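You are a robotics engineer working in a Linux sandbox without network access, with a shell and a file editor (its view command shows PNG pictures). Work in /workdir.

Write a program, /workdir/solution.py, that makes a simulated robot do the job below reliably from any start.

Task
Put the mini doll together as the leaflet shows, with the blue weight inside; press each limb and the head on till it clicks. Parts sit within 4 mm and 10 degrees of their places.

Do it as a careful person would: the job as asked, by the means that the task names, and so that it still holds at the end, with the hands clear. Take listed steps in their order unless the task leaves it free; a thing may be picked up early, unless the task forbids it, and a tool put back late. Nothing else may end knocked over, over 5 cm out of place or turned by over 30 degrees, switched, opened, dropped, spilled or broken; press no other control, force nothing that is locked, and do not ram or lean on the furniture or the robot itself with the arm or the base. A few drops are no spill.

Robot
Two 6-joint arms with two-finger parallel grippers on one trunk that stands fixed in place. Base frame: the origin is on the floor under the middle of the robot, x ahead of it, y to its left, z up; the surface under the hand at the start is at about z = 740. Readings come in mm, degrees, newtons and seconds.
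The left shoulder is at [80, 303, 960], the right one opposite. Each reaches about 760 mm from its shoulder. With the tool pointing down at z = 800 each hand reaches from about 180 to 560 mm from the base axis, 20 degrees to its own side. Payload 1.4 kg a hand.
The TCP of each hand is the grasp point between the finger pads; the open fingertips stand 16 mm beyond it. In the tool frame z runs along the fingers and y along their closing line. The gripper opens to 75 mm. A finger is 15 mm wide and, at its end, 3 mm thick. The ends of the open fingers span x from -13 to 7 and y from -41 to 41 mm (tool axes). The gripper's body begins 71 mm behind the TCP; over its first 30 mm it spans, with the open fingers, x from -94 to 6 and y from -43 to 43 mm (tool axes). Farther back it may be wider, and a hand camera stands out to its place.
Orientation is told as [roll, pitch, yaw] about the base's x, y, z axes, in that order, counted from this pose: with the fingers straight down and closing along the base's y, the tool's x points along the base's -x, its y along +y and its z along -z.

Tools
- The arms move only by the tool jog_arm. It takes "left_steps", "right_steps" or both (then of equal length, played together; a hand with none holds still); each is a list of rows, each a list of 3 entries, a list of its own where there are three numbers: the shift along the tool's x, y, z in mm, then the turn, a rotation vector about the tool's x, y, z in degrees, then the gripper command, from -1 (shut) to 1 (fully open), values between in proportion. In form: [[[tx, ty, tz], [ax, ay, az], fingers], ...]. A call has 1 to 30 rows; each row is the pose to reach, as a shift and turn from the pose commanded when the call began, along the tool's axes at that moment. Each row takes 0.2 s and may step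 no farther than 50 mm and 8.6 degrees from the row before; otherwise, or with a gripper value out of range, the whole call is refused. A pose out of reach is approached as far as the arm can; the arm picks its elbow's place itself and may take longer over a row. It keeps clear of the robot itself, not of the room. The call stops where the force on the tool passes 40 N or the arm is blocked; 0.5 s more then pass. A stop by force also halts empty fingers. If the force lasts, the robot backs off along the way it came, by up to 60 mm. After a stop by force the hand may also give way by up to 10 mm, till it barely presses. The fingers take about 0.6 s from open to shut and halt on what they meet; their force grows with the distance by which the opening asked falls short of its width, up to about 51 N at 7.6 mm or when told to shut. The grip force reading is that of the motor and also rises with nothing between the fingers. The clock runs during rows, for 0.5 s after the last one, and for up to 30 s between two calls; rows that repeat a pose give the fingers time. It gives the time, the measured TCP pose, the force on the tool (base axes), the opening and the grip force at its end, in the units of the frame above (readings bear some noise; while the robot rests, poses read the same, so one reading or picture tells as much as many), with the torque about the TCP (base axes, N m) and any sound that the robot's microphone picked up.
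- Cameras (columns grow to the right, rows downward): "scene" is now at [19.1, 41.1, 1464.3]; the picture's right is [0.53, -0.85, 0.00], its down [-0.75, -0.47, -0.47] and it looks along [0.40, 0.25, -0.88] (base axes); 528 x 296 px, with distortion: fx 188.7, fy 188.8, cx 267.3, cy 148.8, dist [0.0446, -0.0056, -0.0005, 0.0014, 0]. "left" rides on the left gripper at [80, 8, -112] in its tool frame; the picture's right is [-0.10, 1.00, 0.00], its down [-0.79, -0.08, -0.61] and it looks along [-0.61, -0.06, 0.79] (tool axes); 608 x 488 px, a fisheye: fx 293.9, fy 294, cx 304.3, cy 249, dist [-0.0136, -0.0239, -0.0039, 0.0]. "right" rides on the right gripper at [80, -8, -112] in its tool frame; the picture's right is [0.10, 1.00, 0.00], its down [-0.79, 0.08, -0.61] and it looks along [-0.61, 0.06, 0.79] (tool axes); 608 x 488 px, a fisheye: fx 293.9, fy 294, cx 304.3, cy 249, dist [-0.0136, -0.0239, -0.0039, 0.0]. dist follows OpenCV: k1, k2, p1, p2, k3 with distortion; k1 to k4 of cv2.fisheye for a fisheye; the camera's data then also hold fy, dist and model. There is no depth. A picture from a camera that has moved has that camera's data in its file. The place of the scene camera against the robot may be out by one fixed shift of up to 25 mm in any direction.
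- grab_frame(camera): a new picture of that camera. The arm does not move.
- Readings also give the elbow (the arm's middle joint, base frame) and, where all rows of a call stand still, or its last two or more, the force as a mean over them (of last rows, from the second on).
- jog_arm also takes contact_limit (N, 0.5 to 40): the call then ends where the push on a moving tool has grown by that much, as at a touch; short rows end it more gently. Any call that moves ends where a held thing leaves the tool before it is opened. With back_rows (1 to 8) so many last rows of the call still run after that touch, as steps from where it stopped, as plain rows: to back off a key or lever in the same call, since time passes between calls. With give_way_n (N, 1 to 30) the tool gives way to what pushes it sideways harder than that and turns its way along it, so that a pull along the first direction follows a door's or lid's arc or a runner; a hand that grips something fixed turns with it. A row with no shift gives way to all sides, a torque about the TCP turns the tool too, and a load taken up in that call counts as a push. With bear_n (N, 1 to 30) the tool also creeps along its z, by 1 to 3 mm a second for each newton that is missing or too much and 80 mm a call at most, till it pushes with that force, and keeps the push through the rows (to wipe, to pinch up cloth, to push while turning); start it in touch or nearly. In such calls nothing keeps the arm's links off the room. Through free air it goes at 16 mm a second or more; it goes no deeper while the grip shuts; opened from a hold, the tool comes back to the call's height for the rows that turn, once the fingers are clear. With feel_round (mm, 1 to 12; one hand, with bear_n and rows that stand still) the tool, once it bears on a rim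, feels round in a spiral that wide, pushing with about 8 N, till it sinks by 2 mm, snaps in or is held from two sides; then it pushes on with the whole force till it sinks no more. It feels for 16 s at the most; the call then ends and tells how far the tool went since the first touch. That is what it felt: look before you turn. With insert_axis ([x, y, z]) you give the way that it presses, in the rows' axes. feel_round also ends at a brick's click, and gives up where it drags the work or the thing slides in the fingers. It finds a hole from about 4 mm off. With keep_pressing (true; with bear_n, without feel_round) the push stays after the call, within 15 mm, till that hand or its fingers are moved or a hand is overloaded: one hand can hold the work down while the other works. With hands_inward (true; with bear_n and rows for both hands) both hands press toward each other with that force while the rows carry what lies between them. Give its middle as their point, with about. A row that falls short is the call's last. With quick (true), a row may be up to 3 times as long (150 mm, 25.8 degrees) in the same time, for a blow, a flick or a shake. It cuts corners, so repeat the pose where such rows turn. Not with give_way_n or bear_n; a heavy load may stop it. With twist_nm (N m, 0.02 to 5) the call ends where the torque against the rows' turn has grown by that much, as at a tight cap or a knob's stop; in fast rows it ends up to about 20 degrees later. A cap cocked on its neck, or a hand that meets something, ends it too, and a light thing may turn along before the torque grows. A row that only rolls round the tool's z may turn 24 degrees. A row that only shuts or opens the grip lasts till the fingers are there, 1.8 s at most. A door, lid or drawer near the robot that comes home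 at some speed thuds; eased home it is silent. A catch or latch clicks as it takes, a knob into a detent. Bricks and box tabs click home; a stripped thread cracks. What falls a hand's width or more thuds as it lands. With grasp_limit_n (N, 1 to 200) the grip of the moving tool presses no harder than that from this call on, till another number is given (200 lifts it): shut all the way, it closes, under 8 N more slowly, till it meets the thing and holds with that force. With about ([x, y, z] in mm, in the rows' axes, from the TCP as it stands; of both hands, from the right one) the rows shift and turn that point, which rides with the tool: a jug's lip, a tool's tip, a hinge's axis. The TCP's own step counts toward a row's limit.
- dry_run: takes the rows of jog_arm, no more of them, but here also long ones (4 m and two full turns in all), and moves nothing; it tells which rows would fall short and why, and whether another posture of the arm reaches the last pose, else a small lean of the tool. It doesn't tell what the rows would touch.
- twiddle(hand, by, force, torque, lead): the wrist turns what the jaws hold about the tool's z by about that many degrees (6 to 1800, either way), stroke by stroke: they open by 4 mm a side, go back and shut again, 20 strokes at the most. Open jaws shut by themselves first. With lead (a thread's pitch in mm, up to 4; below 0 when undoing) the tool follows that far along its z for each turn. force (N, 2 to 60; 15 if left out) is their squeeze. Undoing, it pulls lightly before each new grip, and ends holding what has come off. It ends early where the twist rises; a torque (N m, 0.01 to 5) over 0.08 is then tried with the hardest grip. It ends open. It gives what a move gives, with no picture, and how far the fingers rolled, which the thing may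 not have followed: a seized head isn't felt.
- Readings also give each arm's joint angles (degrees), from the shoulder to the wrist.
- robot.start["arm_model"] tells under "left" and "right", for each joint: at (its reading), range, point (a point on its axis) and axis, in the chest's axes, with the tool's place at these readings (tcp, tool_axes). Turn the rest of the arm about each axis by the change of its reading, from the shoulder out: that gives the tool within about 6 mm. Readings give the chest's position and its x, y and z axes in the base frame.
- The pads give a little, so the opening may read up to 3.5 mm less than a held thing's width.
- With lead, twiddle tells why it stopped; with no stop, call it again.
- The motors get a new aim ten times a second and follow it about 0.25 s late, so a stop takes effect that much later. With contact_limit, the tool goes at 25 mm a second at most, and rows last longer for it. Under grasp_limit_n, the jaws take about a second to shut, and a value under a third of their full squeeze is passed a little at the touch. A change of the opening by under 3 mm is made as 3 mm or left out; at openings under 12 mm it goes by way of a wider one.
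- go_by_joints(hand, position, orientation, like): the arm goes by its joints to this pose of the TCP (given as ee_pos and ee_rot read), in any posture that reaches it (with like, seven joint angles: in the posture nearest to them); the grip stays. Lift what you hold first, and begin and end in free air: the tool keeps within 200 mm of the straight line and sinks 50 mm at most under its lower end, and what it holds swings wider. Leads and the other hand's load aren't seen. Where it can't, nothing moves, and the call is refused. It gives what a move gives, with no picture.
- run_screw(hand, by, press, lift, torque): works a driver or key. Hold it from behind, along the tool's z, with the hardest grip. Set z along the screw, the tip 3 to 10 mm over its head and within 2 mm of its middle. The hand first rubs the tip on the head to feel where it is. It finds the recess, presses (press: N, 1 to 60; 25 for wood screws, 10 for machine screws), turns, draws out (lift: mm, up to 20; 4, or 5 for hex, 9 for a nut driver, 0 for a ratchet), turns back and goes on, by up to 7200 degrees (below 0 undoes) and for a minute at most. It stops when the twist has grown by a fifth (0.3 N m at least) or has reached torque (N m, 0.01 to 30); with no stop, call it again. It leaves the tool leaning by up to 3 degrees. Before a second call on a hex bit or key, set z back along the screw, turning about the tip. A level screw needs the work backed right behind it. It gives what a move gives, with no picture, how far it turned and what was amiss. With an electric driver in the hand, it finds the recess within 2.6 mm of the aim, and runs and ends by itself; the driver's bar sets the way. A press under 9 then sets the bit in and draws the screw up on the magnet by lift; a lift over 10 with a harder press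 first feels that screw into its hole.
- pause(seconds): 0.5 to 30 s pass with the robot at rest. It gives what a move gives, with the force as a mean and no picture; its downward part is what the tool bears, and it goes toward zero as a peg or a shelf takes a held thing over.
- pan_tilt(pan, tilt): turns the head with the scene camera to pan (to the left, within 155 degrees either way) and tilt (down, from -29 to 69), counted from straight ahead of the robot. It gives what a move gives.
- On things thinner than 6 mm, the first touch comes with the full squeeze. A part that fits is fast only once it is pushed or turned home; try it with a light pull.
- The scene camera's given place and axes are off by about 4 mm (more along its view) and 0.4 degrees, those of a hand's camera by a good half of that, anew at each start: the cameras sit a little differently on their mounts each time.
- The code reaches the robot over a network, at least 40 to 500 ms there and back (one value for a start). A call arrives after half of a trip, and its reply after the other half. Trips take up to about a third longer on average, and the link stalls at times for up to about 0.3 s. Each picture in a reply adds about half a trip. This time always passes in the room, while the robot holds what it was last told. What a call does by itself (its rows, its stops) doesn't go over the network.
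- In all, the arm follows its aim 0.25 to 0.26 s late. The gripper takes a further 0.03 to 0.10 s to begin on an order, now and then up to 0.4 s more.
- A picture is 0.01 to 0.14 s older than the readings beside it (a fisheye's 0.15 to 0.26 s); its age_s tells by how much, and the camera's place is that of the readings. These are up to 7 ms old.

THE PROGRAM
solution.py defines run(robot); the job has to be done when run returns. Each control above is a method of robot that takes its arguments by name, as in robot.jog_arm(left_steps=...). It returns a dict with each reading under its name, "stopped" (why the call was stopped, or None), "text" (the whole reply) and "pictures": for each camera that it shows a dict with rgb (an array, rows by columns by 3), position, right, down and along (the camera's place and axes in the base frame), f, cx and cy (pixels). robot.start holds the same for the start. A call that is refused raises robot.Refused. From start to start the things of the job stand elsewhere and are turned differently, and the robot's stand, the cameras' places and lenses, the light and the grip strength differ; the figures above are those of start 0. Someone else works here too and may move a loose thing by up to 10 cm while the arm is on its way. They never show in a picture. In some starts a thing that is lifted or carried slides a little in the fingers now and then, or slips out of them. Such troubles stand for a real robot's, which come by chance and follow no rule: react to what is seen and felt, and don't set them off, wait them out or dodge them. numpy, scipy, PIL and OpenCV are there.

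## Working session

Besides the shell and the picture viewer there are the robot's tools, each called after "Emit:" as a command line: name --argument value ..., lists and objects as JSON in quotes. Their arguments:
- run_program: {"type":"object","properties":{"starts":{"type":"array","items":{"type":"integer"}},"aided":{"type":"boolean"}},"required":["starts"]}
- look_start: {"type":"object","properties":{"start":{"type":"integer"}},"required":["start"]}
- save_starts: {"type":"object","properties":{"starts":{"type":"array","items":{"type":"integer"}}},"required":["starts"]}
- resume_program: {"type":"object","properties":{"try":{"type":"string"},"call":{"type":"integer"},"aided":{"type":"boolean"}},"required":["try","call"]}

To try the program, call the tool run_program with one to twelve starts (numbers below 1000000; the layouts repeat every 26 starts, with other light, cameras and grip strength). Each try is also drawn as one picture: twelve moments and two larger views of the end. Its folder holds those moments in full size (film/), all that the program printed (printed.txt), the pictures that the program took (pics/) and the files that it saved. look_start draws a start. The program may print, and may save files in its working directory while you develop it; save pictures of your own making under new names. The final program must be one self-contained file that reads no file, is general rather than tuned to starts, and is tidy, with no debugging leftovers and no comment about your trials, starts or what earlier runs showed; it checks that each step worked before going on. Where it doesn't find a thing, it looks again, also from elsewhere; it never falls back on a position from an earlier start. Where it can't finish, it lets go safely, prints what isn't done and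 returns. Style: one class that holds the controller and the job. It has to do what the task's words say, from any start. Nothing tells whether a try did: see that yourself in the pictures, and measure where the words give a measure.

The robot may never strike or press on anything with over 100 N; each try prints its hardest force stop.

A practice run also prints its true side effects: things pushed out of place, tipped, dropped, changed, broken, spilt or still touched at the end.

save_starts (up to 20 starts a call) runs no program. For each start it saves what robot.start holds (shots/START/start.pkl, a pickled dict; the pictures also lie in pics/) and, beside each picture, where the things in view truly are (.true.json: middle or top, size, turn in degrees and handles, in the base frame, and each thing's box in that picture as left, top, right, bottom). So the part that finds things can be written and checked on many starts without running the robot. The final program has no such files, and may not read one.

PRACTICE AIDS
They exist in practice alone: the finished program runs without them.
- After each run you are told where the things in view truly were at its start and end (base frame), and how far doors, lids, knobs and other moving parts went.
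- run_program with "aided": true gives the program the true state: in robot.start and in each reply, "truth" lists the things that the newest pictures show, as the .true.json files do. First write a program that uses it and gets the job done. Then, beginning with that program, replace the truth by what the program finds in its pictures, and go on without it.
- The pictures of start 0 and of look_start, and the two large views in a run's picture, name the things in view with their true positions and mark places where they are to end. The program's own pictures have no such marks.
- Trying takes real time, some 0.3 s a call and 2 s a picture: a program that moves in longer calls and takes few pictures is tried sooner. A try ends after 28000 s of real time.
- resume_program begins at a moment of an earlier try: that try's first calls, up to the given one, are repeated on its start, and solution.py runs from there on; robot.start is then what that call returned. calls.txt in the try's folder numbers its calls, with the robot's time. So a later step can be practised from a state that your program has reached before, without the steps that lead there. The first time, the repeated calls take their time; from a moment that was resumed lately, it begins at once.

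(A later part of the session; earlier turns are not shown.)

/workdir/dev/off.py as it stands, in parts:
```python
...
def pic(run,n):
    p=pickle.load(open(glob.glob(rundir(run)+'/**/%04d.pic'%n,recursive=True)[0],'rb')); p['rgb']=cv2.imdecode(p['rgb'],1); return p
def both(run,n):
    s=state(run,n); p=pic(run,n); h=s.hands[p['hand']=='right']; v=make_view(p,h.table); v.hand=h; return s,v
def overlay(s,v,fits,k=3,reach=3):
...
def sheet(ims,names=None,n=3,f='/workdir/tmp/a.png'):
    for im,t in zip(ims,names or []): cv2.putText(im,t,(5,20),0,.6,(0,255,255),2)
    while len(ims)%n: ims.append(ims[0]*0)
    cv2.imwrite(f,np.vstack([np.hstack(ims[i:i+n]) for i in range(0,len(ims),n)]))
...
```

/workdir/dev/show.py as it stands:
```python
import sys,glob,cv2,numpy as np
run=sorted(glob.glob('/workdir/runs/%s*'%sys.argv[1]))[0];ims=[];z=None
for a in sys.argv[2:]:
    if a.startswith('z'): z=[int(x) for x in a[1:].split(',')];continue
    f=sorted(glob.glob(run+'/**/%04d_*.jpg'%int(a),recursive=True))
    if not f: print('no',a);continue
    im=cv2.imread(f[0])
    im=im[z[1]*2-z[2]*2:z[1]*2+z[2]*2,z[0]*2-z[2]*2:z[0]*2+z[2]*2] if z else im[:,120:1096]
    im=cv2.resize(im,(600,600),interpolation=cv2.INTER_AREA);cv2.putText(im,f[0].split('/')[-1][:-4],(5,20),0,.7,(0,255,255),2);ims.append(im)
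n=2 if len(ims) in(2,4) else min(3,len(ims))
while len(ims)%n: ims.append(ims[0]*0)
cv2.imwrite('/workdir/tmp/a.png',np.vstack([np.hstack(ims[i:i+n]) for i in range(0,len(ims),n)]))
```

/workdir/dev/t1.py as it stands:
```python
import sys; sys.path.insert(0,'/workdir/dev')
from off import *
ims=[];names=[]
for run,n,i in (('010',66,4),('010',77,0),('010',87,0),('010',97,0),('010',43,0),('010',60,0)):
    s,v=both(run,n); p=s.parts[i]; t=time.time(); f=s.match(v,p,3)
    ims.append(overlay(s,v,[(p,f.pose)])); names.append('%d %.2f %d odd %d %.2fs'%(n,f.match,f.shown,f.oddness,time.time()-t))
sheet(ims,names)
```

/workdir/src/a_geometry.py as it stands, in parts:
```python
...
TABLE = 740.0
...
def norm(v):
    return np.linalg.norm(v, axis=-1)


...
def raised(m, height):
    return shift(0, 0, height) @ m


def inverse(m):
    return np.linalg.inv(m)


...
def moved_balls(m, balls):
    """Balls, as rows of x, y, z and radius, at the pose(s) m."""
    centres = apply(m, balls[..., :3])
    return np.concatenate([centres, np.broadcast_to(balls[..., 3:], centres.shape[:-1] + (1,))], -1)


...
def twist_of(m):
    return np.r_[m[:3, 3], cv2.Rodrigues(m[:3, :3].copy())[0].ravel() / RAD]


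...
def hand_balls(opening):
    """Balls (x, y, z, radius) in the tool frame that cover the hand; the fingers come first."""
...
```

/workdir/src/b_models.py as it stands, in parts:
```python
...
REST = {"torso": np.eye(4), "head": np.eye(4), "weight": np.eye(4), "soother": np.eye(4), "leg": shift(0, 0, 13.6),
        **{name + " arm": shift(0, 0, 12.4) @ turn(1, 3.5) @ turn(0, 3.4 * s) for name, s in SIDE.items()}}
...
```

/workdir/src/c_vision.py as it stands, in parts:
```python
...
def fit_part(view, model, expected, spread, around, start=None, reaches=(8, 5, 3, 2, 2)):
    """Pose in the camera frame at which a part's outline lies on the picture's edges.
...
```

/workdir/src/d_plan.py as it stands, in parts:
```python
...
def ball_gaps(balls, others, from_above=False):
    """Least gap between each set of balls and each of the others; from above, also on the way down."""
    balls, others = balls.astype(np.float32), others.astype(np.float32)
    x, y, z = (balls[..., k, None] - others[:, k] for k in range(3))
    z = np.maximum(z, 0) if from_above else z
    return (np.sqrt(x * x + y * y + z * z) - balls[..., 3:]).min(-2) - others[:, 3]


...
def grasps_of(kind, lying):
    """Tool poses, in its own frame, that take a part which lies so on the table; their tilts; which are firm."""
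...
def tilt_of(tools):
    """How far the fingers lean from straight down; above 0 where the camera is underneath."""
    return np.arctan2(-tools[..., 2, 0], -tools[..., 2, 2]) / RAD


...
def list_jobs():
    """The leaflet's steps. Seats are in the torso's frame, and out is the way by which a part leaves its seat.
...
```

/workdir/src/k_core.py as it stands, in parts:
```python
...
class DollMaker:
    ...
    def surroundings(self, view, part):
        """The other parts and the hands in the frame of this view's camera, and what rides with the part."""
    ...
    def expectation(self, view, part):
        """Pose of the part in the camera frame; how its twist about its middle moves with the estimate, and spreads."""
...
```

Emit:
run_program --starts '[10]' --aided true

```text
start 10: the program crashed; ended at 238 s after 145 calls; force stops 0; side effects: md leg b is still touched; picture: runs/031_start10/film.png
truly, at the start (base frame, mm): mini doll torso middle [464.0, 153.0, 788.0], turned -141.0 degrees; body weight middle [543.0, 154.0, 781.0], turned -44.0 degrees; mini doll leg middle [435.0, 289.0, 758.0], turned 23.0 degrees; mini doll leg middle [455.0, -4.0, 758.0], turned 14.0 degrees; mini doll arm middle [668.0, 327.0, 750.0], turned -144.0 degrees; mini doll arm middle [552.0, 3.0, 750.0], turned 165.0 degrees; mini doll head middle [646.0, 204.0, 774.0], turned 57.0 degrees; magnetic soother middle [607.0, -91.0, 748.0], turned 166.0 degrees; pink baby t-shirt middle [583.0, -450.0, 742.0], its own corners (two of the hem, then the upper outer ends) [[416.0, -603.0, 742.0], [388.0, -335.0, 745.0], [649.0, -233.0, 743.0], [693.0, -649.0, 743.0]], the middle of its top edge [743.0, -433.0, 742.0], 100% lying open
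truly, at the end (base frame, mm): mini doll torso middle [470.0, 108.0, 788.0], turned -88.0 degrees; body weight middle [471.0, 108.0, 805.0], turned -35.0 degrees; mini doll leg middle [435.0, 289.0, 758.0], turned 23.0 degrees; mini doll leg middle [402.0, 70.0, 758.0], turned 87.0 degrees; mini doll arm middle [668.0, 327.0, 750.0], turned -144.0 degrees; mini doll arm middle [552.0, 3.0, 750.0], turned 165.0 degrees; mini doll head middle [646.0, 204.0, 774.0], turned 57.0 degrees; magnetic soother middle [607.0, -91.0, 748.0], turned 166.0 degrees; leaflet middle [834.0, 150.0, 873.0], turned -86.0 degrees
g:0.82/168/0 leg:0.70/168/0 lefta:0.85/120/0 sooth:0.88/50/0
#132 read [49.78  1.77 39.28] seen [51.23  0.32 37.66 -0.26  0.6  -0.17] F [ 0.3  1.  -0.4]
#134 look left False torso:0.55/483/0 !leg:0.00/129/0 lefta:0.53/268/0
#135 look right True torso:0.67/43/1 leg:0.76/187/5 leg:0.66/198/2 lefta:0.82/133/3 right:0.88/37/0 sooth:0.81/53/0
#135 read [24.32 -3.31  5.77] seen [23.76 -4.86  5.12 -0.94  1.06  0.29] F [-2.2 -1.9  0.6]
#138 look left False torso:0.58/462/0 !leg:0.02/84/0 lefta:0.59/268/0
#139 look right True torso:0.81/45/1 leg:0.81/198/0 leg:0.58/188/8 lefta:0.81/139/0 right:0.80/42/0 sooth:0.73/54/0
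#139 read [11.27 -1.71  3.44] seen [11.62 -2.48  4.44 -0.42  0.46  0.42] F [-4.4 -2.9  3.8]
#142 look left False torso:0.57/464/0 !leg:0.02/83/0 lefta:0.56/268/0
#143 look right False torso:0.93/40/0 leg:0.79/199/0 !leg:0.28/178/3 lefta:0.79/142/0 !right:0.88/24/0 sooth:0.72/54/0
Setback: lost sight of the leg or of the doll
Traceback (most recent call last):
  File "solution.py", line 1869, in run
    self.assemble(plan)
    ~~~~~~~~~~~~~^^^^^^
  File "solution.py", line 1980, in assemble
    s.say('JOB', plan.job.kind); super().assemble(plan); s.say('done', plan.job.kind, twist_of(inverse(plan.seat) @ plan.part.pose))
                                 ~~~~~~~~~~~~~~~~^^^^^^
  File "solution.py", line 1838, in assemble
    self.engage(plan)
    ~~~~~~~~~~~^^^^^^
  File "solution.py", line 1798, in engage
    self.watch(plan)
    ~~~~~~~~~~^^^^^^
  File "solution.py", line 1973, in watch
    a = twist_of(inverse(s.where(s.torso) @ plan.seat) @ s.where(plan.part)); super().watch(plan, touched)
                                                                              ~~~~~~~~~~~~~^^^^^^^^^^^^^^^
  File "solution.py", line 1766, in watch
    raise Setback("lost sight of the %s or of the doll" % plan.part.kind)
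<run_path>.Setback: lost sight of the leg or of the doll

During handling of the above exception, another exception occurred:

Traceback (most recent call last):
  File "solution.py", line 1986, in run
    Trial(robot).run()
    ~~~~~~~~~~~~~~~~^^
  File "solution.py", line 1873, in run
    self.free_hands()
    ~~~~~~~~~~~~~~~^^
  File "solution.py", line 1857, in free_hands
    raise RuntimeError("setback")
RuntimeError: setback
```

```bash
cd /workdir && grep -n -A60 'JOB leg' runs/031*/printed.txt | cut -c1-200 | head -32; python3 dev/show.py 031 127 128 134 135 142 143; ls runs/031*/dbg | tail -40 | tr '\n' ' '
```

```text
53:#101 JOB leg
54-#101 PICK right leg at [ 485.     -1.24  753.37   -0.56   -0.32 -174.33] tilt 48
55-#104 look right True torso:0.79/557/3 head:0.83/89/0 weigh:0.94/47/0 leg:0.85/97/0 leg:0.87/253/1 lefta:0.85/162/1 sooth:0.76/68/0
56-#106 look right True torso:0.73/574/6 head:0.87/62/0 weigh:0.98/27/0 leg:0.75/110/0 leg:0.76/235/1 lefta:0.94/104/1 sooth:0.83/63/0
57-#108 look right True torso:0.65/478/1 !head:0.54/41/0 leg:0.75/105/0 leg:0.65/215/1 lefta:0.94/81/0 sooth:0.75/61/0
58-#110 look right True torso:0.66/449/1 !head:0.41/27/0 leg:0.80/110/0 leg:0.54/238/1 lefta:0.82/57/0 sooth:0.78/60/0
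59-#113 look right False torso:0.66/495/0 head:0.72/60/0 leg:0.76/108/0 !leg:0.43/169/0 sooth:0.68/60/0
60-#114 look right True torso:0.67/496/0 head:0.72/60/0 leg:0.75/108/0 leg:0.49/205/2 sooth:0.67/60/0
61-#115 picked 23.8 [ 3.38 -5.31  9.1   0.43  6.83  3.42]
62-#117 look right True torso:0.52/171/7 !weigh:0.93/25/0 leg:0.87/168/6 leg:0.74/131/0 lefta:0.86/121/1 sooth:0.82/50/0
63-#118 look right True torso:0.58/149/0 !weigh:0.95/25/0 leg:0.85/168/0 leg:0.73/166/0 lefta:0.85/121/0 sooth:0.85/51/0
64-#121 look left True torso:0.79/522/9 weigh:0.95/60/0 !leg:0.15/161/5 lefta:0.78/239/2 sooth:0.81/54/0
65-#123 look left True torso:0.81/633/2 weigh:0.96/59/0 !leg:0.03/163/0 lefta:0.65/256/0 sooth:0.80/55/0
66-#125 look left True torso:0.62/629/1 weigh:0.87/51/0 !leg:0.01/132/0 lefta:0.57/264/0 !sooth:0.52/31/0
67-#127 look left False !torso:0.47/603/0 !leg:0.07/88/0 lefta:0.56/267/0
68-#131 look left False torso:0.57/495/1 !leg:0.08/131/1 lefta:0.53/267/7
69-#132 look right True torso:0.61/139/0 leg:0.82/168/0 leg:0.70/168/0 lefta:0.85/120/0 sooth:0.88/50/0
70-#132 read [49.78  1.77 39.28] seen [51.23  0.32 37.66 -0.26  0.6  -0.17] F [ 0.3  1.  -0.4]
71-#134 look left False torso:0.55/483/0 !leg:0.00/129/0 lefta:0.53/268/0
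72-#135 look right True torso:0.67/43/1 leg:0.76/187/5 leg:0.66/198/2 lefta:0.82/133/3 right:0.88/37/0 sooth:0.81/53/0
73-#135 read [24.32 -3.31  5.77] seen [23.76 -4.86  5.12 -0.94  1.06  0.29] F [-2.2 -1.9  0.6]
74-#138 look left False torso:0.58/462/0 !leg:0.02/84/0 lefta:0.59/268/0
75-#139 look right True torso:0.81/45/1 leg:0.81/198/0 leg:0.58/188/8 lefta:0.81/139/0 right:0.80/42/0 sooth:0.73/54/0
76-#139 read [11.27 -1.71  3.44] seen [11.62 -2.48  4.44 -0.42  0.46  0.42] F [-4.4 -2.9  3.8]
77-#142 look left False torso:0.57/464/0 !leg:0.02/83/0 lefta:0.56/268/0
78-#143 look right False torso:0.93/40/0 leg:0.79/199/0 !leg:0.28/178/3 lefta:0.79/142/0 !right:0.88/24/0 sooth:0.72/54/0
79-Setback: lost sight of the leg or of the doll
80-Traceback (most recent call last):
81-  File "solution.py", line 1869, in run
82-    self.assemble(plan)
83-    ~~~~~~~~~~~~~^^^^^^
84-  File "solution.py", line 1980, in assemble
no 128
0121.pic 0121.pkl 0121_left.jpg 0123.pic 0123.pkl 0123_left.jpg 0125.pic 0125.pkl 0125_left.jpg 0127.pic 0127.pkl 0127_left.jpg 0131.pic 0131.pkl 0131_left.jpg 0132.pic 0132.pkl 0132_right.jpg 0134.pic 0134.pkl 0134_left.jpg 0135.pic 0135.pkl 0135_right.jpg 0138.pic 0138.pkl 0138_left.jpg 0139.pic 0139.pkl 0139_right.jpg 0142.pic 0142.pkl 0142_left.jpg 0143.pic 0143.pkl 0143_right.jpg P0028.pkl P0059.pkl P0101.pkl follow.txt 
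```

View /workdir/tmp/a.png

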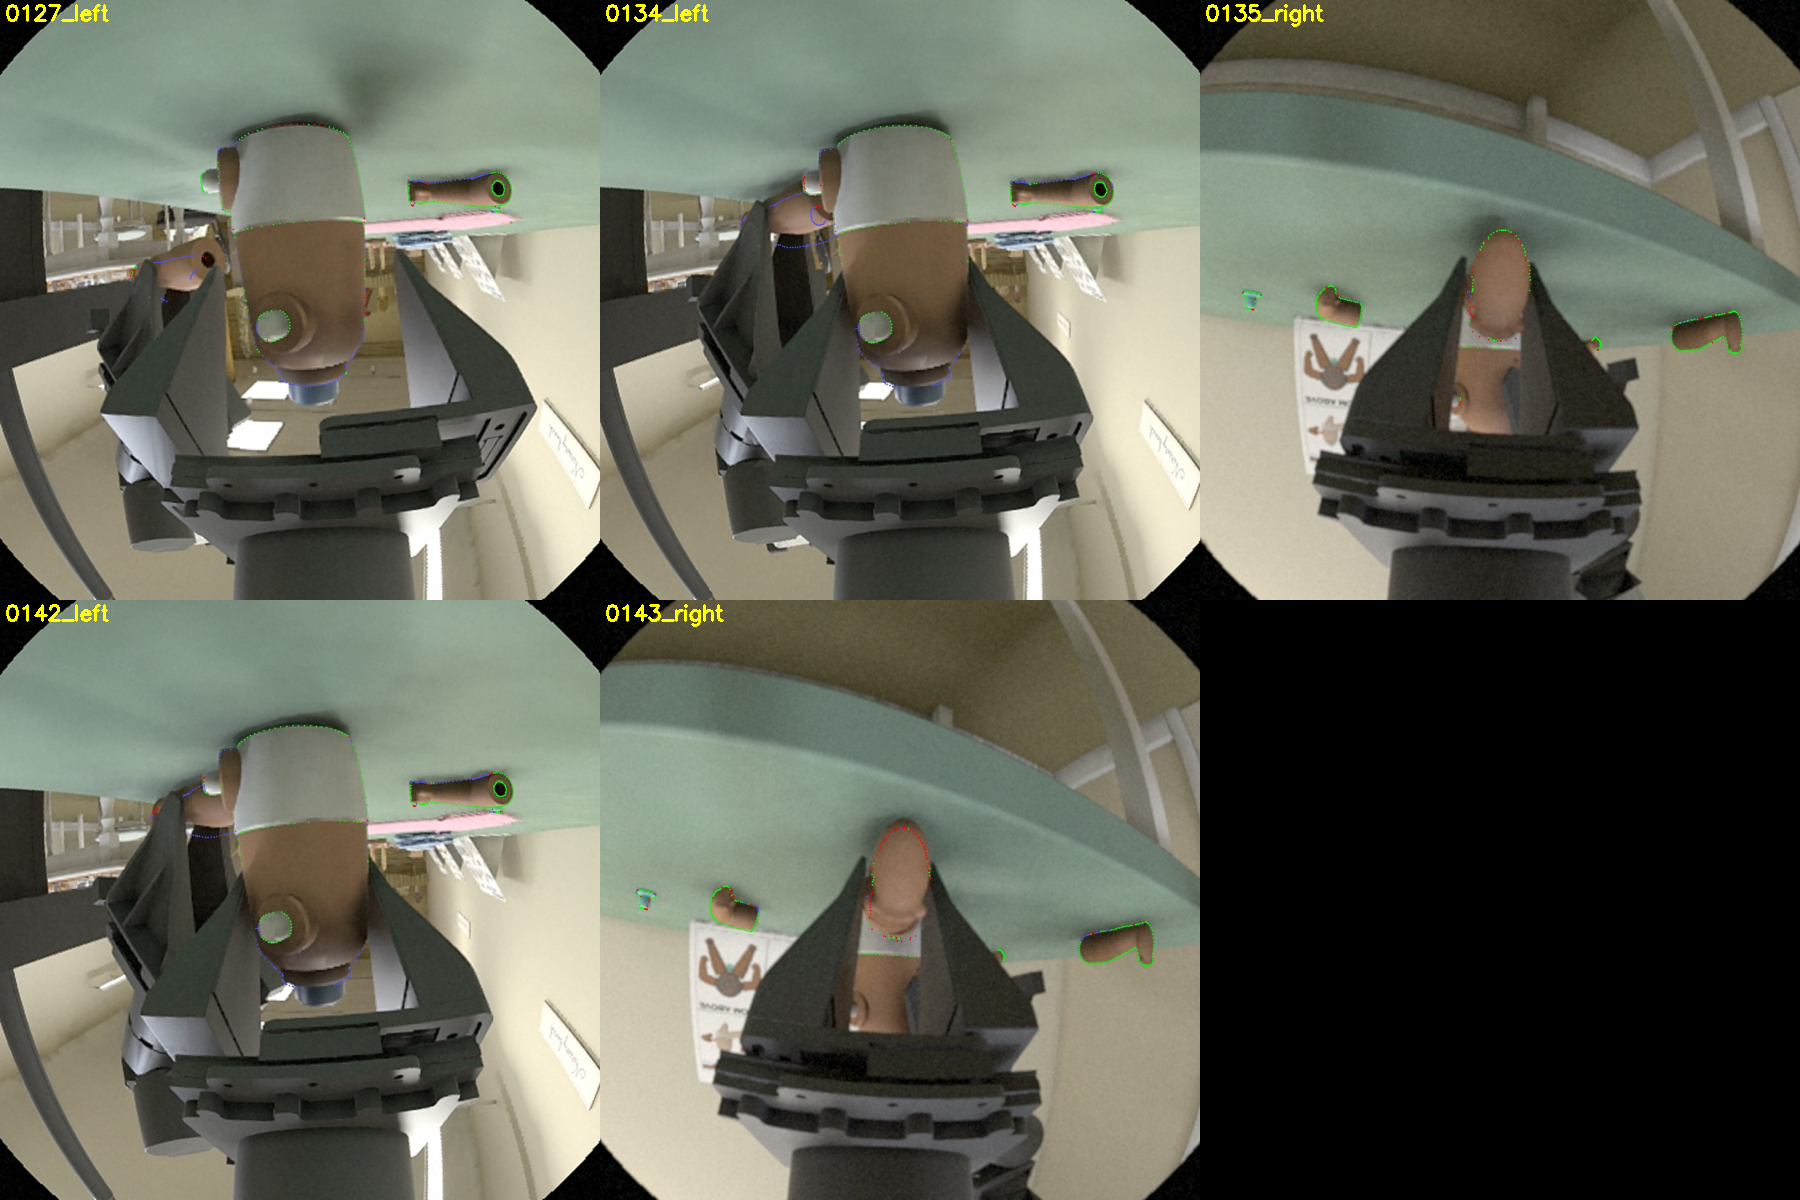

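```bash
cd /workdir && cat > dev/raw.py <<'E'
# raw.py RUN n:cx,cy,r ...   zoomed raw crops
from off import *
ims=[]
run=sys.argv[1]
for a in sys.argv[2:]:
    if ':' not in a: run=a; continue
    n,z=a.split(':'); cx,cy,r=map(int,z.split(','))
    p=pic(run,int(n)); im=(255*(p['rgb']/255.)**.8).astype(np.uint8)[...,::-1]
    ims.append(cv2.resize(cv2.getRectSubPix(im,(2*r,2*r),(cx,cy)),(600,600),interpolation=cv2.INTER_CUBIC))
sheet(ims,[a for a in sys.argv[2:] if ':' in a],n=min(3,len(ims)))
E
cd dev; export OMP_NUM_THREADS=1 OPENBLAS_NUM_THREADS=1; python3 raw.py 031 106:300,150,70 108:300,195,60 110:300,230,60 117:300,230,60 135:305,230,60 143:305,230,60
```

```text
(no output)
```

View /workdir/tmp/a.png

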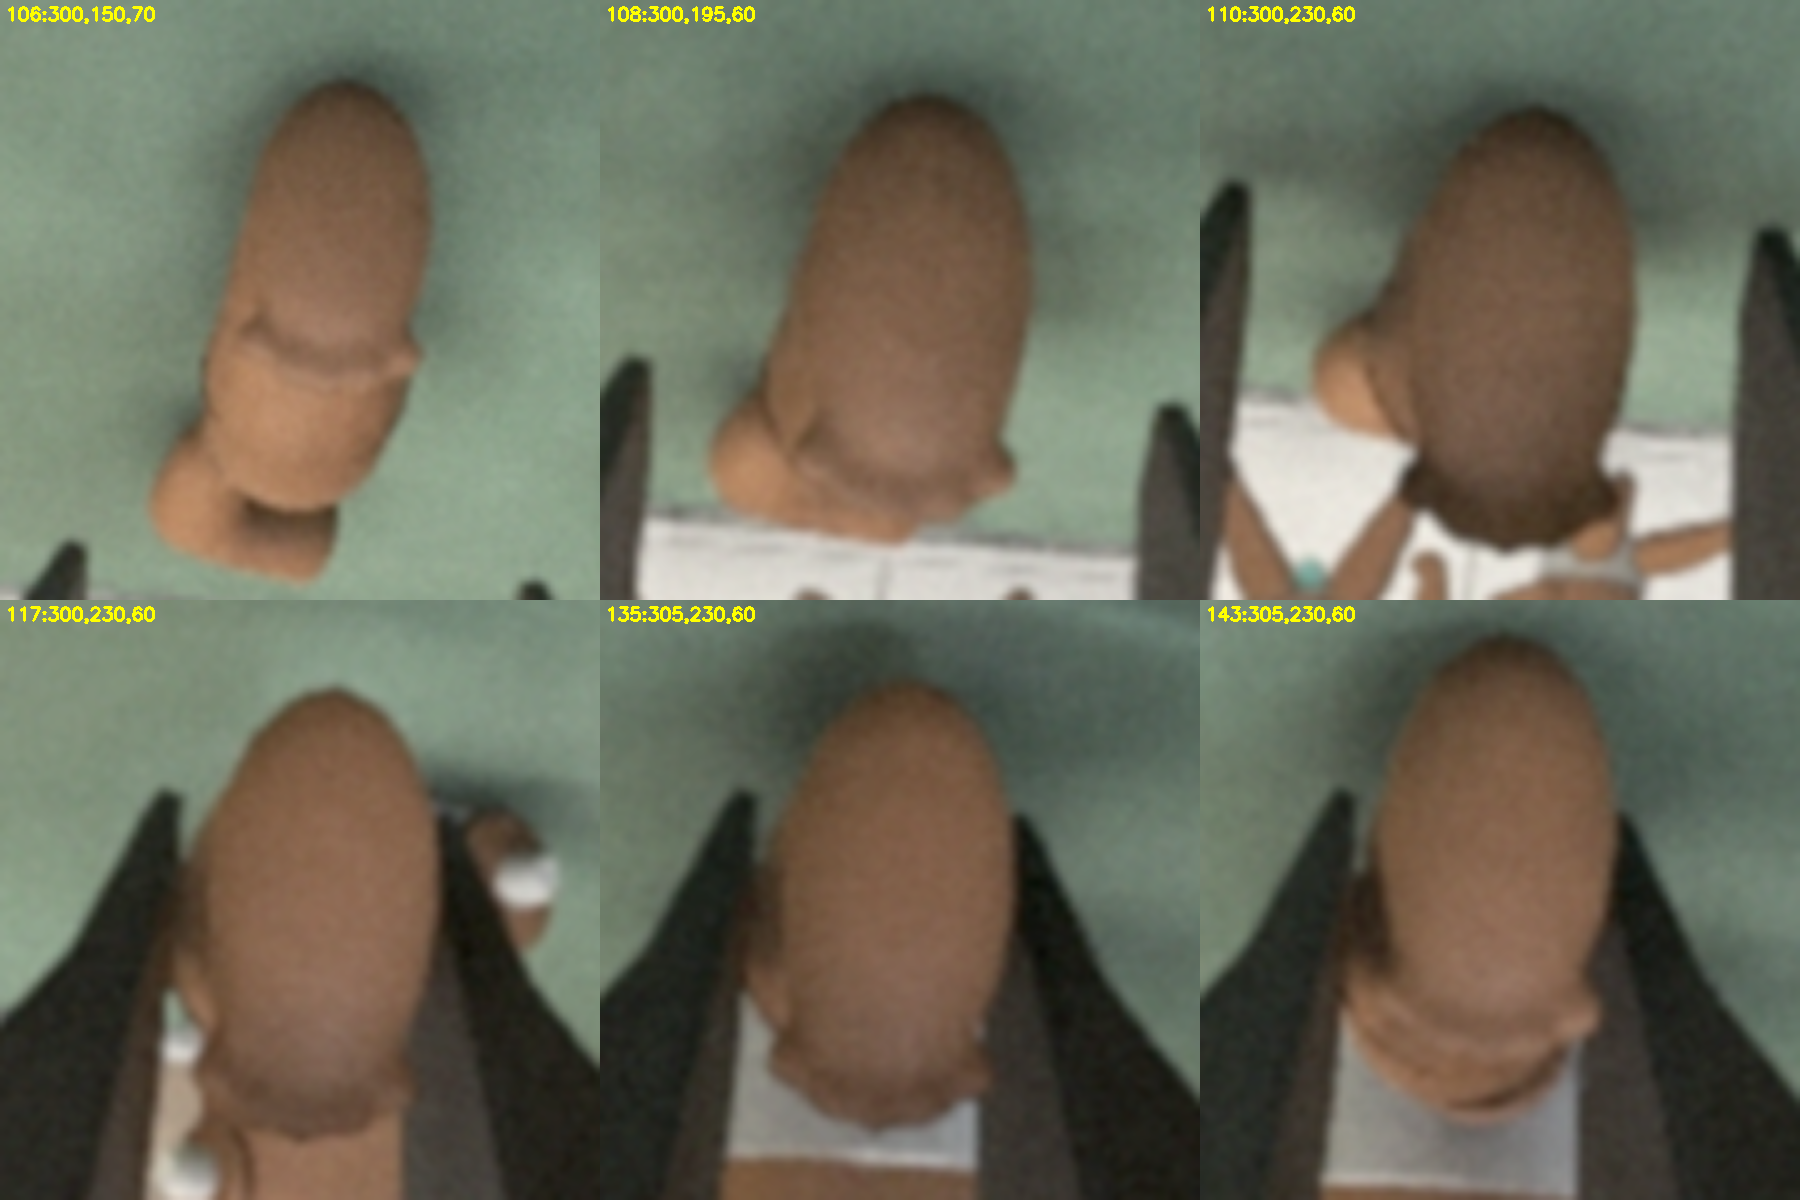

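```bash
cd /workdir/dev; export OMP_NUM_THREADS=1 OPENBLAS_NUM_THREADS=1; cat > t19.py <<'E'
from off import *
ims=[];names=[]
for run,n in (('031',104),('031',106),('031',108),('031',110),('030',123),('031',117)):
    s,v=both(run,n); leg=min(s.parts[3:5],key=lambda p:norm(s.expectation(v,p).middle)); e=s.expectation(v,leg)
    sp=np.diag([3.]*3+[4.]*3)**2
    f=fit_part(v,leg.model,e.pose,sp,s.surroundings(v,leg))
    print(n,f.match,twist_of(inverse(e.pose)@f.pose),np.sqrt(np.diag(np.linalg.inv(f.information))),np.sqrt(np.diag(e.spread)))
    ims.append(overlay(s,v,[(leg,f.pose)],k=6)); names.append(str(n))
sheet(ims,names)
E
python3 t19.py; cat shapefit.py | head -70
```

```text
104 0.8677063074255517 [ 3.91 -0.9   1.49  0.15 -0.37 -0.25] [0.09 0.52 0.74 0.45 0.16 0.81] [1.95 1.51 2.   0.73 0.66 1.27]
106 0.7802823457710768 [ 2.02  0.39 -1.42 -0.58 -0.6   0.05] [0.1  0.3  0.64 0.38 0.18 0.6 ] [0.63 0.68 0.71 0.59 0.54 0.84]
108 0.6691736550538552 [ 2.32  0.61  0.06 -1.08 -0.38  0.17] [0.16 0.6  0.73 0.97 0.28 0.54] [0.53 0.56 0.61 0.56 0.53 0.73]
110 0.5219857106377623 [ 1.27  0.66  0.05 -0.53 -0.19  0.  ] [0.18 0.22 0.56 0.4  0.31 0.55] [0.44 0.46 0.53 0.55 0.52 0.67]
123 0.5883888835407229 [ 2.31 -2.53 -4.88 -1.12 -4.11  1.82] [0.11 0.39 0.56 0.72 0.24 0.42] [0.46 0.47 0.53 0.53 0.52 0.63]
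117 0.7422481961388994 [ 0.32 -1.47 -0.86 -0.1  -0.88  1.16] [0.32 2.   1.85 3.58 0.58 0.71] [1.09 1.07 1.33 2.09 2.15 2.18]
import sys
__n=__name__;__name__='x';exec(open('dev/t1.py').read());__name__=__n
from scipy import sparse
FUN=dict(torso=(torso,TORSO),leg=(leg,LEG),armR=(lambda p:arm(p,1),ARM),armL=(lambda p:arm(p,-1),ARM),head=(head,HEAD),soother=(soother,SOOTH))
def quality(C): return (C.w*np.exp(-(C.res/1.5)**2)).sum()/max(np.minimum(C.len,4).sum(),1)
def multi(V,M,P,n,sp,sr,rng):
    best=None;c=P[:3,:3]@M.mid+P[:3,3]
    for i in range(n):
        x=np.r_[rng.normal(0,sp,3),rng.normal(0,sr,3)]*(i>0)
        Q,C=fit1(V,M,twist(x,c)@P,Ls=(28,20,14,10,6,4,3),sd=(12,12,8,6,6,6))
        d=np.linalg.norm(Q[:3,:3]@M.mid+Q[:3,3]-c);a=np.linalg.norm(vr(Q[:3,:3]@P[:3,:3].T))
        q=quality(C)-.03*(d/15)**2-.03*(a/12)**2
        if best is None or q>best[0]: best=(q,Q)
    return best[1]
def flat(p): return np.concatenate([np.asarray(v,float) for v in p.values()])
def unflat(x,p):
    o={};i=0
    for k,v in p.items(): o[k]=x[i:i+len(v)];i+=len(v)
    return o
def shapefit(names,S,p0,fixed,iters,prior=1.5,p=None,extra=None):
    x0=flat(p0);x=x0.copy() if p is None else flat(p);free=np.array([not((k,i) in fixed or k in fixed) for k,v in p0.items() for i in range(len(v))]);fi=np.where(free)[0]
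    for L in iters:
        H=np.eye(len(fi))/prior**2;g=(x-x0)[fi]/prior**2;keep=[];tot=[]
        for n in names:
            f=FUN[n][0];M=make(f(unflat(x,p0)));D=[]
            for i in fi:
                y=x.copy();y[i]+=.05;D.append((make(f(unflat(y,p0)),False).p-M.p)/.05)
            D=np.stack(D,2)
            for it in S[n]:
                V,P=it[:2]
                P,C=fit1(V,M,P,Ls=(L+2,L),sd=(5,5,5,5,5,5));it[1]=P
                if quality(C)<.2: continue
                X=M.p[C.k]@P[:3,:3].T+P[:3,3];c=P[:3,:3]@M.mid+P[:3,3]
                res,gr=resid(C,X);Jp=np.c_[gr,np.cross(X-c,gr)*np.pi/180];Js=np.einsum('ij,ijk->ik',gr@P[:3,:3],D[C.k])
                sg=max(.5,L/4);w=C.w/(1+(res/sg)**2)/sg**2/6
                A=Jp.T@(Jp*w[:,None])+np.eye(6)/25;B=Jp.T@(Js*w[:,None]);a=Jp.T@(w*res);Ai=np.linalg.inv(A)
                H+=Js.T@(Js*w[:,None])-B.T@Ai@B;g+=Js.T@(w*res)-B.T@Ai@a;keep.append((it,Ai,B,a,c));tot.append(np.c_[res,C.w])
        if extra:
            r0=extra(unflat(x,p0));Je=[]
            for i in fi:
                y=x.copy();y[i]+=.05;Je.append((extra(unflat(y,p0))-r0)/.05)
            Je=np.array(Je).T;H+=Je.T@Je;g+=Je.T@r0
        dx=-np.linalg.solve(H,g);x[fi]+=dx
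        for it,Ai,B,a,c in keep: it[1]=twist(-Ai@(a+B@dx),c)@it[1]
        tot=np.vstack(tot);print(L,len(keep),'med',np.median(np.abs(tot[tot[:,1]>.3,0])).round(3),'step',np.abs(dx).max().round(2))
    return unflat(x,p0)
def show(names,S,p,fn='tmp/a.png',out=300,n=7,r=None):
    o=[]
    for k in names:
        M=make(FUN[k][0](p))
        for V,P,_ in S[k]: o.append(overlay(V,[(M,P)],out=out,r=r or 294*M.rad*1.15/np.linalg.norm(P[:3,:3]@M.mid+P[:3,3])))
    sheet(o,n,fn)
def pp(p): print('dict('+','.join('%s=%s'%(k,np.round(v,2).tolist()) for k,v in p.items()).replace(' ','')+')')
if __name__=='__main__':
    S=collect();rng=np.random.default_rng(0)
    for n in FUN:
        M=make(FUN[n][0](FUN[n][1]))
        groups=[];
        for it in S[n]:
            if it[2]=='table': it[1]=multi(it[0],M,it[1],6,5,4,rng);groups.append([])
            else: groups[-1].append(it)
        for g in groups:
            if not g: continue
            P0=[it[1] for it in g];corr=np.eye(4)
            for rnd in range(3):
                Q=[multi(it[0],M,P@corr,10,8,10 if rnd<2 else 5,rng) for it,P in zip(g,P0)]
                D=np.array([np.r_[(inv(P)@q)[:3,:3]@M.mid+(inv(P)@q)[:3,3]-M.mid,vr((inv(P)@q)[:3,:3])] for P,q in zip(P0,Q)])
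                corr=twist(np.median(D,0),M.mid);print(n,np.median(D,0),np.median(np.abs(D-np.median(D,0)),0))
            for it,q in zip(g,Q): it[1]=q
    pickle.dump({n:[it[1] for it in S[n]] for n in S},open('tmp/poses.pkl','wb'))
```

View /workdir/tmp/a.png

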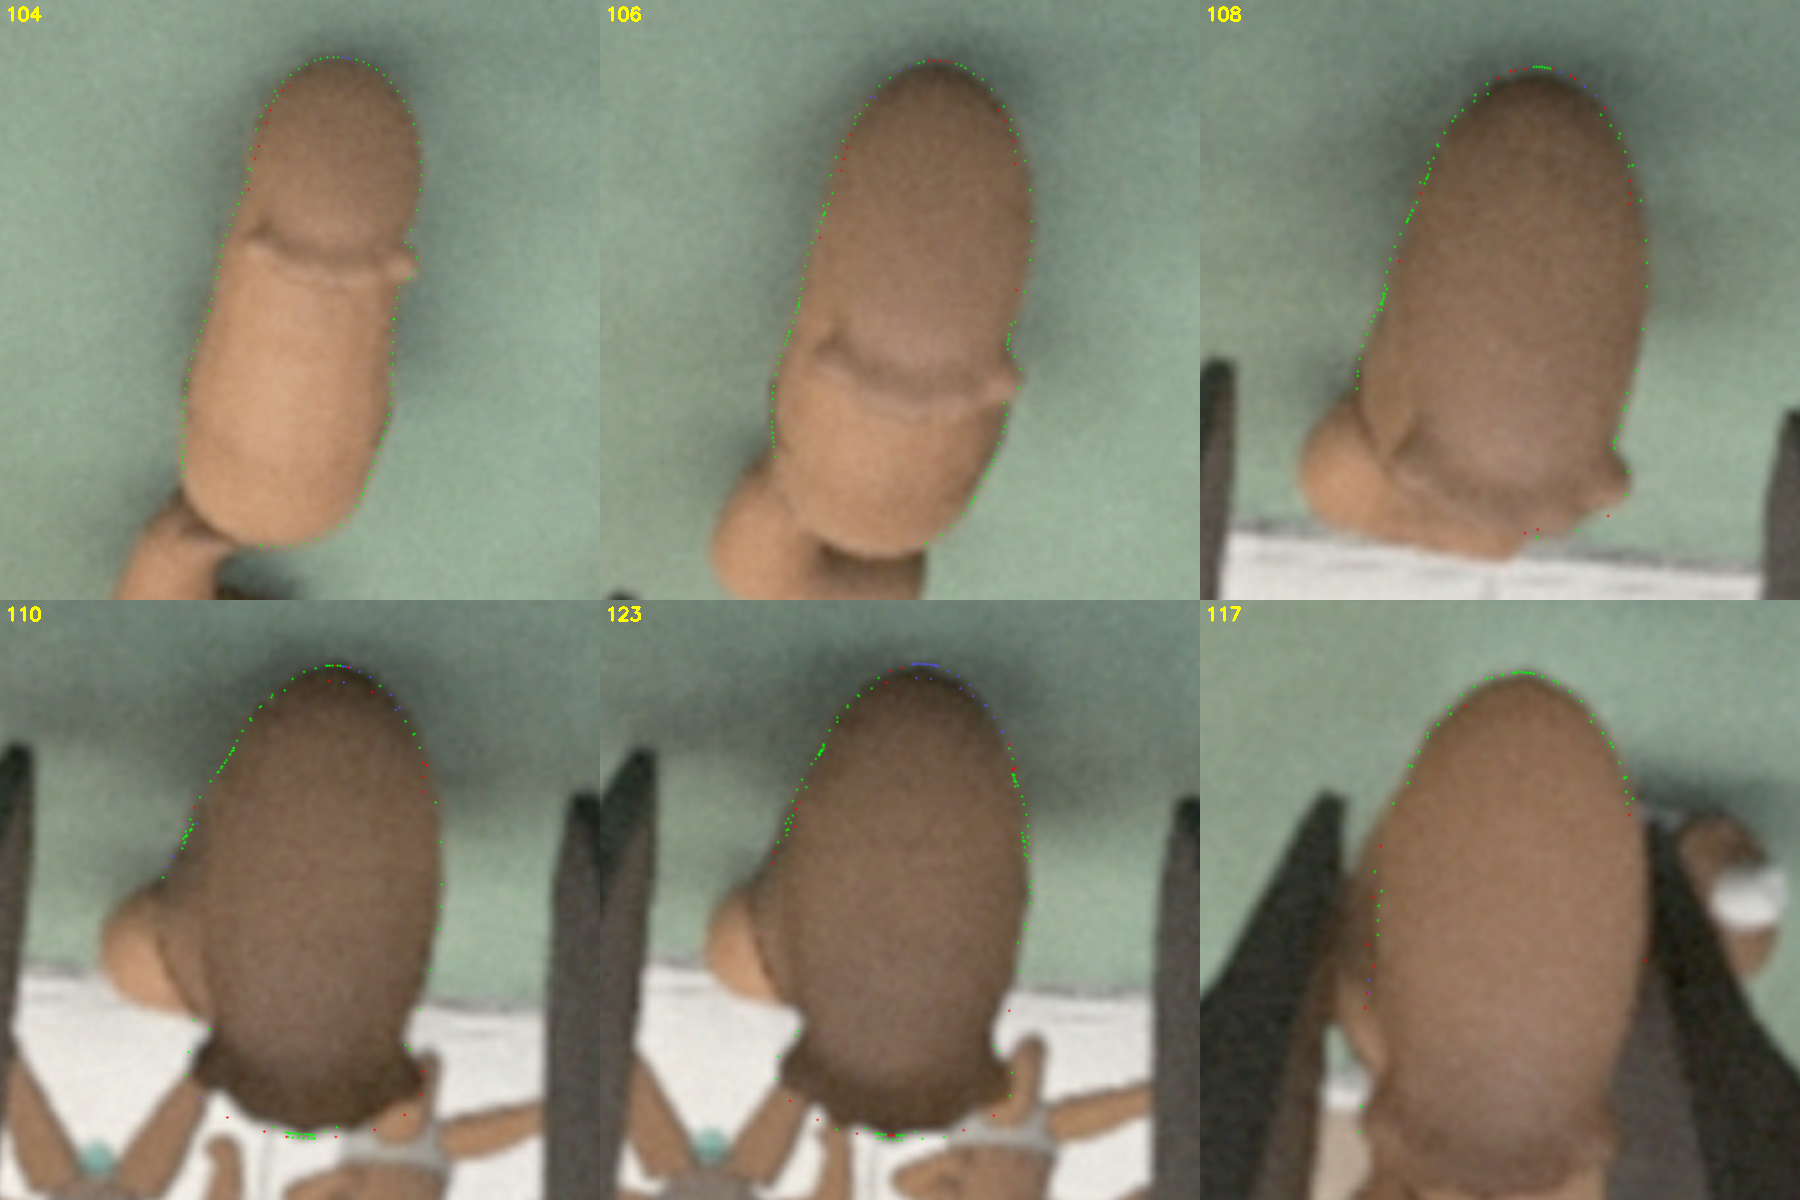

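```bash
cd /workdir/dev; export OMP_NUM_THREADS=1 OPENBLAS_NUM_THREADS=1; cat > t20.py <<'E'
from off import *
jobs=list_jobs()
for job,kind in ((jobs[1],'leg'),(jobs[3],'left arm')):
    g=grasps_of(kind,raised(REST[kind],TABLE))
    for k in range(len(g.tools)):
        tool=job.seats[0]@g.tools[k]
        if not g.firm[k] or tilt_of(tool)<30 or (tool[:3,2]@job.out)>0: continue
        w=moved_balls(tool,hand_balls(22))
        print(kind,'tilt %.0f'%tilt_of(tool),tool[:3,3])
        for o in (75,64,48):
            gap=np.min([ball_gaps(moved_balls(raised(job.holds,h),hand_balls(o)),w).min(1) for h in ((0,20,40,60) if o>50 else (0,))],0)
            print('   ',o,gap.round().astype(int))
E
python3 t20.py
```

```text
leg tilt 32 [68.9  33.95 20.56]
    75 [ -7 -11 -14 -18  -6 -10 -14 -18 -10 -13 -12 -16 -10 -13 -12 -17 -12 -11 -14 -16 -12 -11 -13 -16]
    64 [ -7 -10 -11 -13  -6  -9 -11 -13  -9 -10 -11 -18  -9 -10 -10 -15  -9 -10 -11 -14  -9  -9 -11 -13]
    48 [  2  -1  -4  -8   7   3   0  -6   2  -1  -5 -13   7   3  -1  -9   3  -1  -4 -11   7   3   0  -8]
leg tilt 40 [69.92 34.36 19.95]
    75 [  4   1  -2  -9   5   1  -1  -6   3   0  -1  -8   3   1  -1  -6   2   0  -2 -10   2   0  -2  -7]
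    64 [ 7  5  1 -5  8  6  4 -3  7  5  3 -5  7  5  4 -1  6  4  3 -6  6  5  4 -3]
    48 [13 10  7  2 18 14 10  4 15 12  8  2 19 16 12  4 15 11  8  1 19 15 11  3]
leg tilt 48 [70.84 34.74 19.17]
    75 [19 15 11  4 20 17 14  6 18 16 13  5 18 16 14  8 17 15 13  4 17 15 14  7]
    64 [22 18 15  9 23 21 19 11 22 20 17 10 22 21 19 12 21 20 16  9 22 20 19 11]
    48 [27 24 21 17 32 28 25 18 29 26 23 17 33 29 26 19 29 26 22 17 33 29 25 18]
leg tilt 56 [71.66 35.07 18.26]
    75 [32 29 25 19 32 30 29 21 33 31 27 20 33 31 30 22 33 31 27 19 33 31 29 21]
    64 [36 33 30 25 36 35 33 26 38 35 31 25 38 36 35 27 37 35 31 25 37 36 34 26]
    48 [42 39 37 32 42 42 40 34 44 41 38 33 44 44 41 34 44 41 38 32 46 44 40 34]
leg tilt 64 [72.35 35.36 17.24]
    75 [33 32 31 31 33 32 31 31 37 35 34 34 36 35 34 35 39 37 36 35 39 37 36 36]
    64 [37 36 35 36 37 36 35 36 40 39 39 39 40 39 39 40 43 42 41 40 43 42 41 41]
    48 [43 42 42 43 43 42 42 44 46 46 46 47 46 46 46 47 49 49 49 48 49 49 49 49]
leg tilt 32 [75.38 36.6  20.52]
    75 [ -3  -7 -10 -11  -2  -6  -9 -11  -5  -8  -9 -16  -5  -8  -9 -13  -7  -8 -10 -12  -7  -8  -9 -11]
    64 [ -1  -3  -5  -8   0  -3  -4  -6  -2  -4  -5 -12  -2  -4  -4 -10  -3  -3  -5 -10  -3  -3  -4  -8]
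    48 [ 7  4  1 -4 12  8  5 -1  8  4  0 -6 12  8  4 -4  8  5  1 -5 12  8  5 -3]
leg tilt 40 [76.4  37.01 19.95]
    75 [10  7  4 -3 11  8  6 -1  9  7  6 -3 10  7  6  0  9  7  5 -4  8  7  5 -1]
    64 [14 11  7  1 15 12 11  3 13 12  9  2 14 12 11  4 13 11  9  1 13 12 11  3]
    48 [19 16 13  9 24 20 17 10 22 18 15  9 26 22 18 11 21 18 14  8 25 21 17 10]
leg tilt 48 [77.32 37.39 19.14]
    75 [25 21 17 11 26 23 21 13 25 23 19 12 25 23 21 14 24 22 19 11 24 22 21 13]
    64 [29 25 21 16 30 28 25 18 29 27 23 17 29 28 26 19 28 27 23 16 28 27 26 18]
    48 [34 31 28 24 38 35 31 25 35 32 30 24 40 36 33 26 36 33 29 24 40 36 32 25]
leg tilt 56 [78.14 37.72 18.11]
    75 [39 36 32 26 39 37 36 28 40 37 34 27 40 38 37 29 40 38 34 26 39 38 36 28]
    64 [43 40 37 32 43 42 40 33 44 41 38 32 45 43 41 34 44 42 38 31 44 43 41 33]
    48 [49 46 44 39 49 48 47 41 50 47 45 40 51 51 48 41 51 48 45 39 53 51 47 40]
leg tilt 64 [78.83 38.01 16.87]
    75 [40 38 37 37 40 38 37 38 43 41 40 41 43 41 40 41 46 44 43 42 45 44 43 43]
    64 [44 42 42 42 43 42 42 43 47 46 45 46 47 46 45 46 50 49 48 47 50 49 48 48]
    48 [50 49 49 50 49 49 49 50 53 52 52 53 53 52 52 53 56 56 55 55 56 55 55 56]
left arm tilt 36 [ 6.31 44.36 75.72]
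    75 [ 4  7  5 -1 10 13 12  5  4  7  6  0  9 13 13  6  5  7  6 -1 11 14 12  5]
    64 [ 1  4  3 -4  7 10 10  3  0  3  4 -3  6 10 11  4  2  5  3 -4  8 11 10  3]
    48 [10 12 12  7 15 18 18 13  4  6  9  5 10 13 15 11 -1  2  5  3  6  9 11  9]
left arm tilt 44 [ 6.59 45.37 75.01]
    75 [17 21 19 10 24 27 26 17 16 20 19 10 23 27 26 17 17 21 19 10 23 27 26 17]
    64 [15 19 17  9 22 25 24 16 14 18 18 10 21 25 24 17 15 18 17  9 21 25 24 16]
    48 [23 25 22 16 29 31 29 23 18 21 20 14 24 27 26 21 14 17 16 11 21 24 22 17]
left arm tilt 53 [ 6.86 46.27 74.16]
    75 [31 31 28 20 31 31 27 19 31 32 28 20 32 31 27 19 31 31 28 20 31 31 27 19]
    64 [29 28 25 18 28 28 24 17 29 28 25 18 29 28 24 17 29 28 25 18 28 28 24 17]
    48 [31 30 27 22 31 31 28 23 29 28 25 20 29 28 25 20 27 26 23 18 27 26 23 17]
left arm tilt 60 [ 7.1  47.04 73.19]
    75 [32 32 28 20 32 31 27 20 32 31 27 20 31 31 27 19 32 31 28 20 32 31 27 20]
    64 [29 28 25 18 29 28 24 17 29 28 24 17 28 27 24 17 29 28 25 18 29 28 24 17]
    48 [31 29 27 21 31 30 28 22 28 28 25 19 28 27 25 20 26 25 23 17 26 25 22 17]
left arm tilt 36 [ 7.01 47.28 75.72]
    75 [ 6 10  8  0 12 16 14  7  6  9  9  2 12 15 15  8  7 10  8  0 13 17 15  7]
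    64 [ 3  7  5 -2 10 13 12  5  3  6  7 -1  9 13 13  6  4  8  6 -2 11 14 12  5]
    48 [12 14 14  9 17 20 20 15  6  9 11  7 12 15 17 13  2  5  8  5  9 12 13 10]
left arm tilt 44 [ 7.29 48.29 75.01]
    75 [20 24 21 12 26 30 28 19 19 23 22 13 25 30 29 20 20 24 21 12 26 30 28 19]
    64 [18 21 20 11 25 28 26 19 17 21 20 12 24 28 26 19 17 21 20 12 24 28 26 19]
    48 [25 27 24 18 31 34 31 25 20 23 22 16 27 30 28 23 17 20 18 13 24 27 24 19]
left arm tilt 53 [ 7.55 49.18 74.16]
    75 [34 33 30 22 34 33 29 21 33 34 30 22 34 33 29 21 34 34 30 22 34 33 29 21]
    64 [32 30 27 20 31 30 26 19 32 31 27 20 31 30 26 19 32 31 27 20 31 30 26 19]
    48 [34 33 30 24 34 33 31 25 32 31 28 23 31 30 28 23 30 28 26 20 30 28 25 20]
left arm tilt 60 [ 7.8  49.96 73.19]
    75 [35 34 30 22 34 33 29 21 34 33 29 22 34 33 29 21 35 33 30 22 34 33 29 21]
    64 [32 31 27 20 31 30 27 20 31 30 27 19 31 29 26 19 32 30 27 20 31 30 26 19]
    48 [33 32 29 24 34 33 30 25 31 30 27 22 31 30 27 22 29 28 25 20 29 28 25 19]
```

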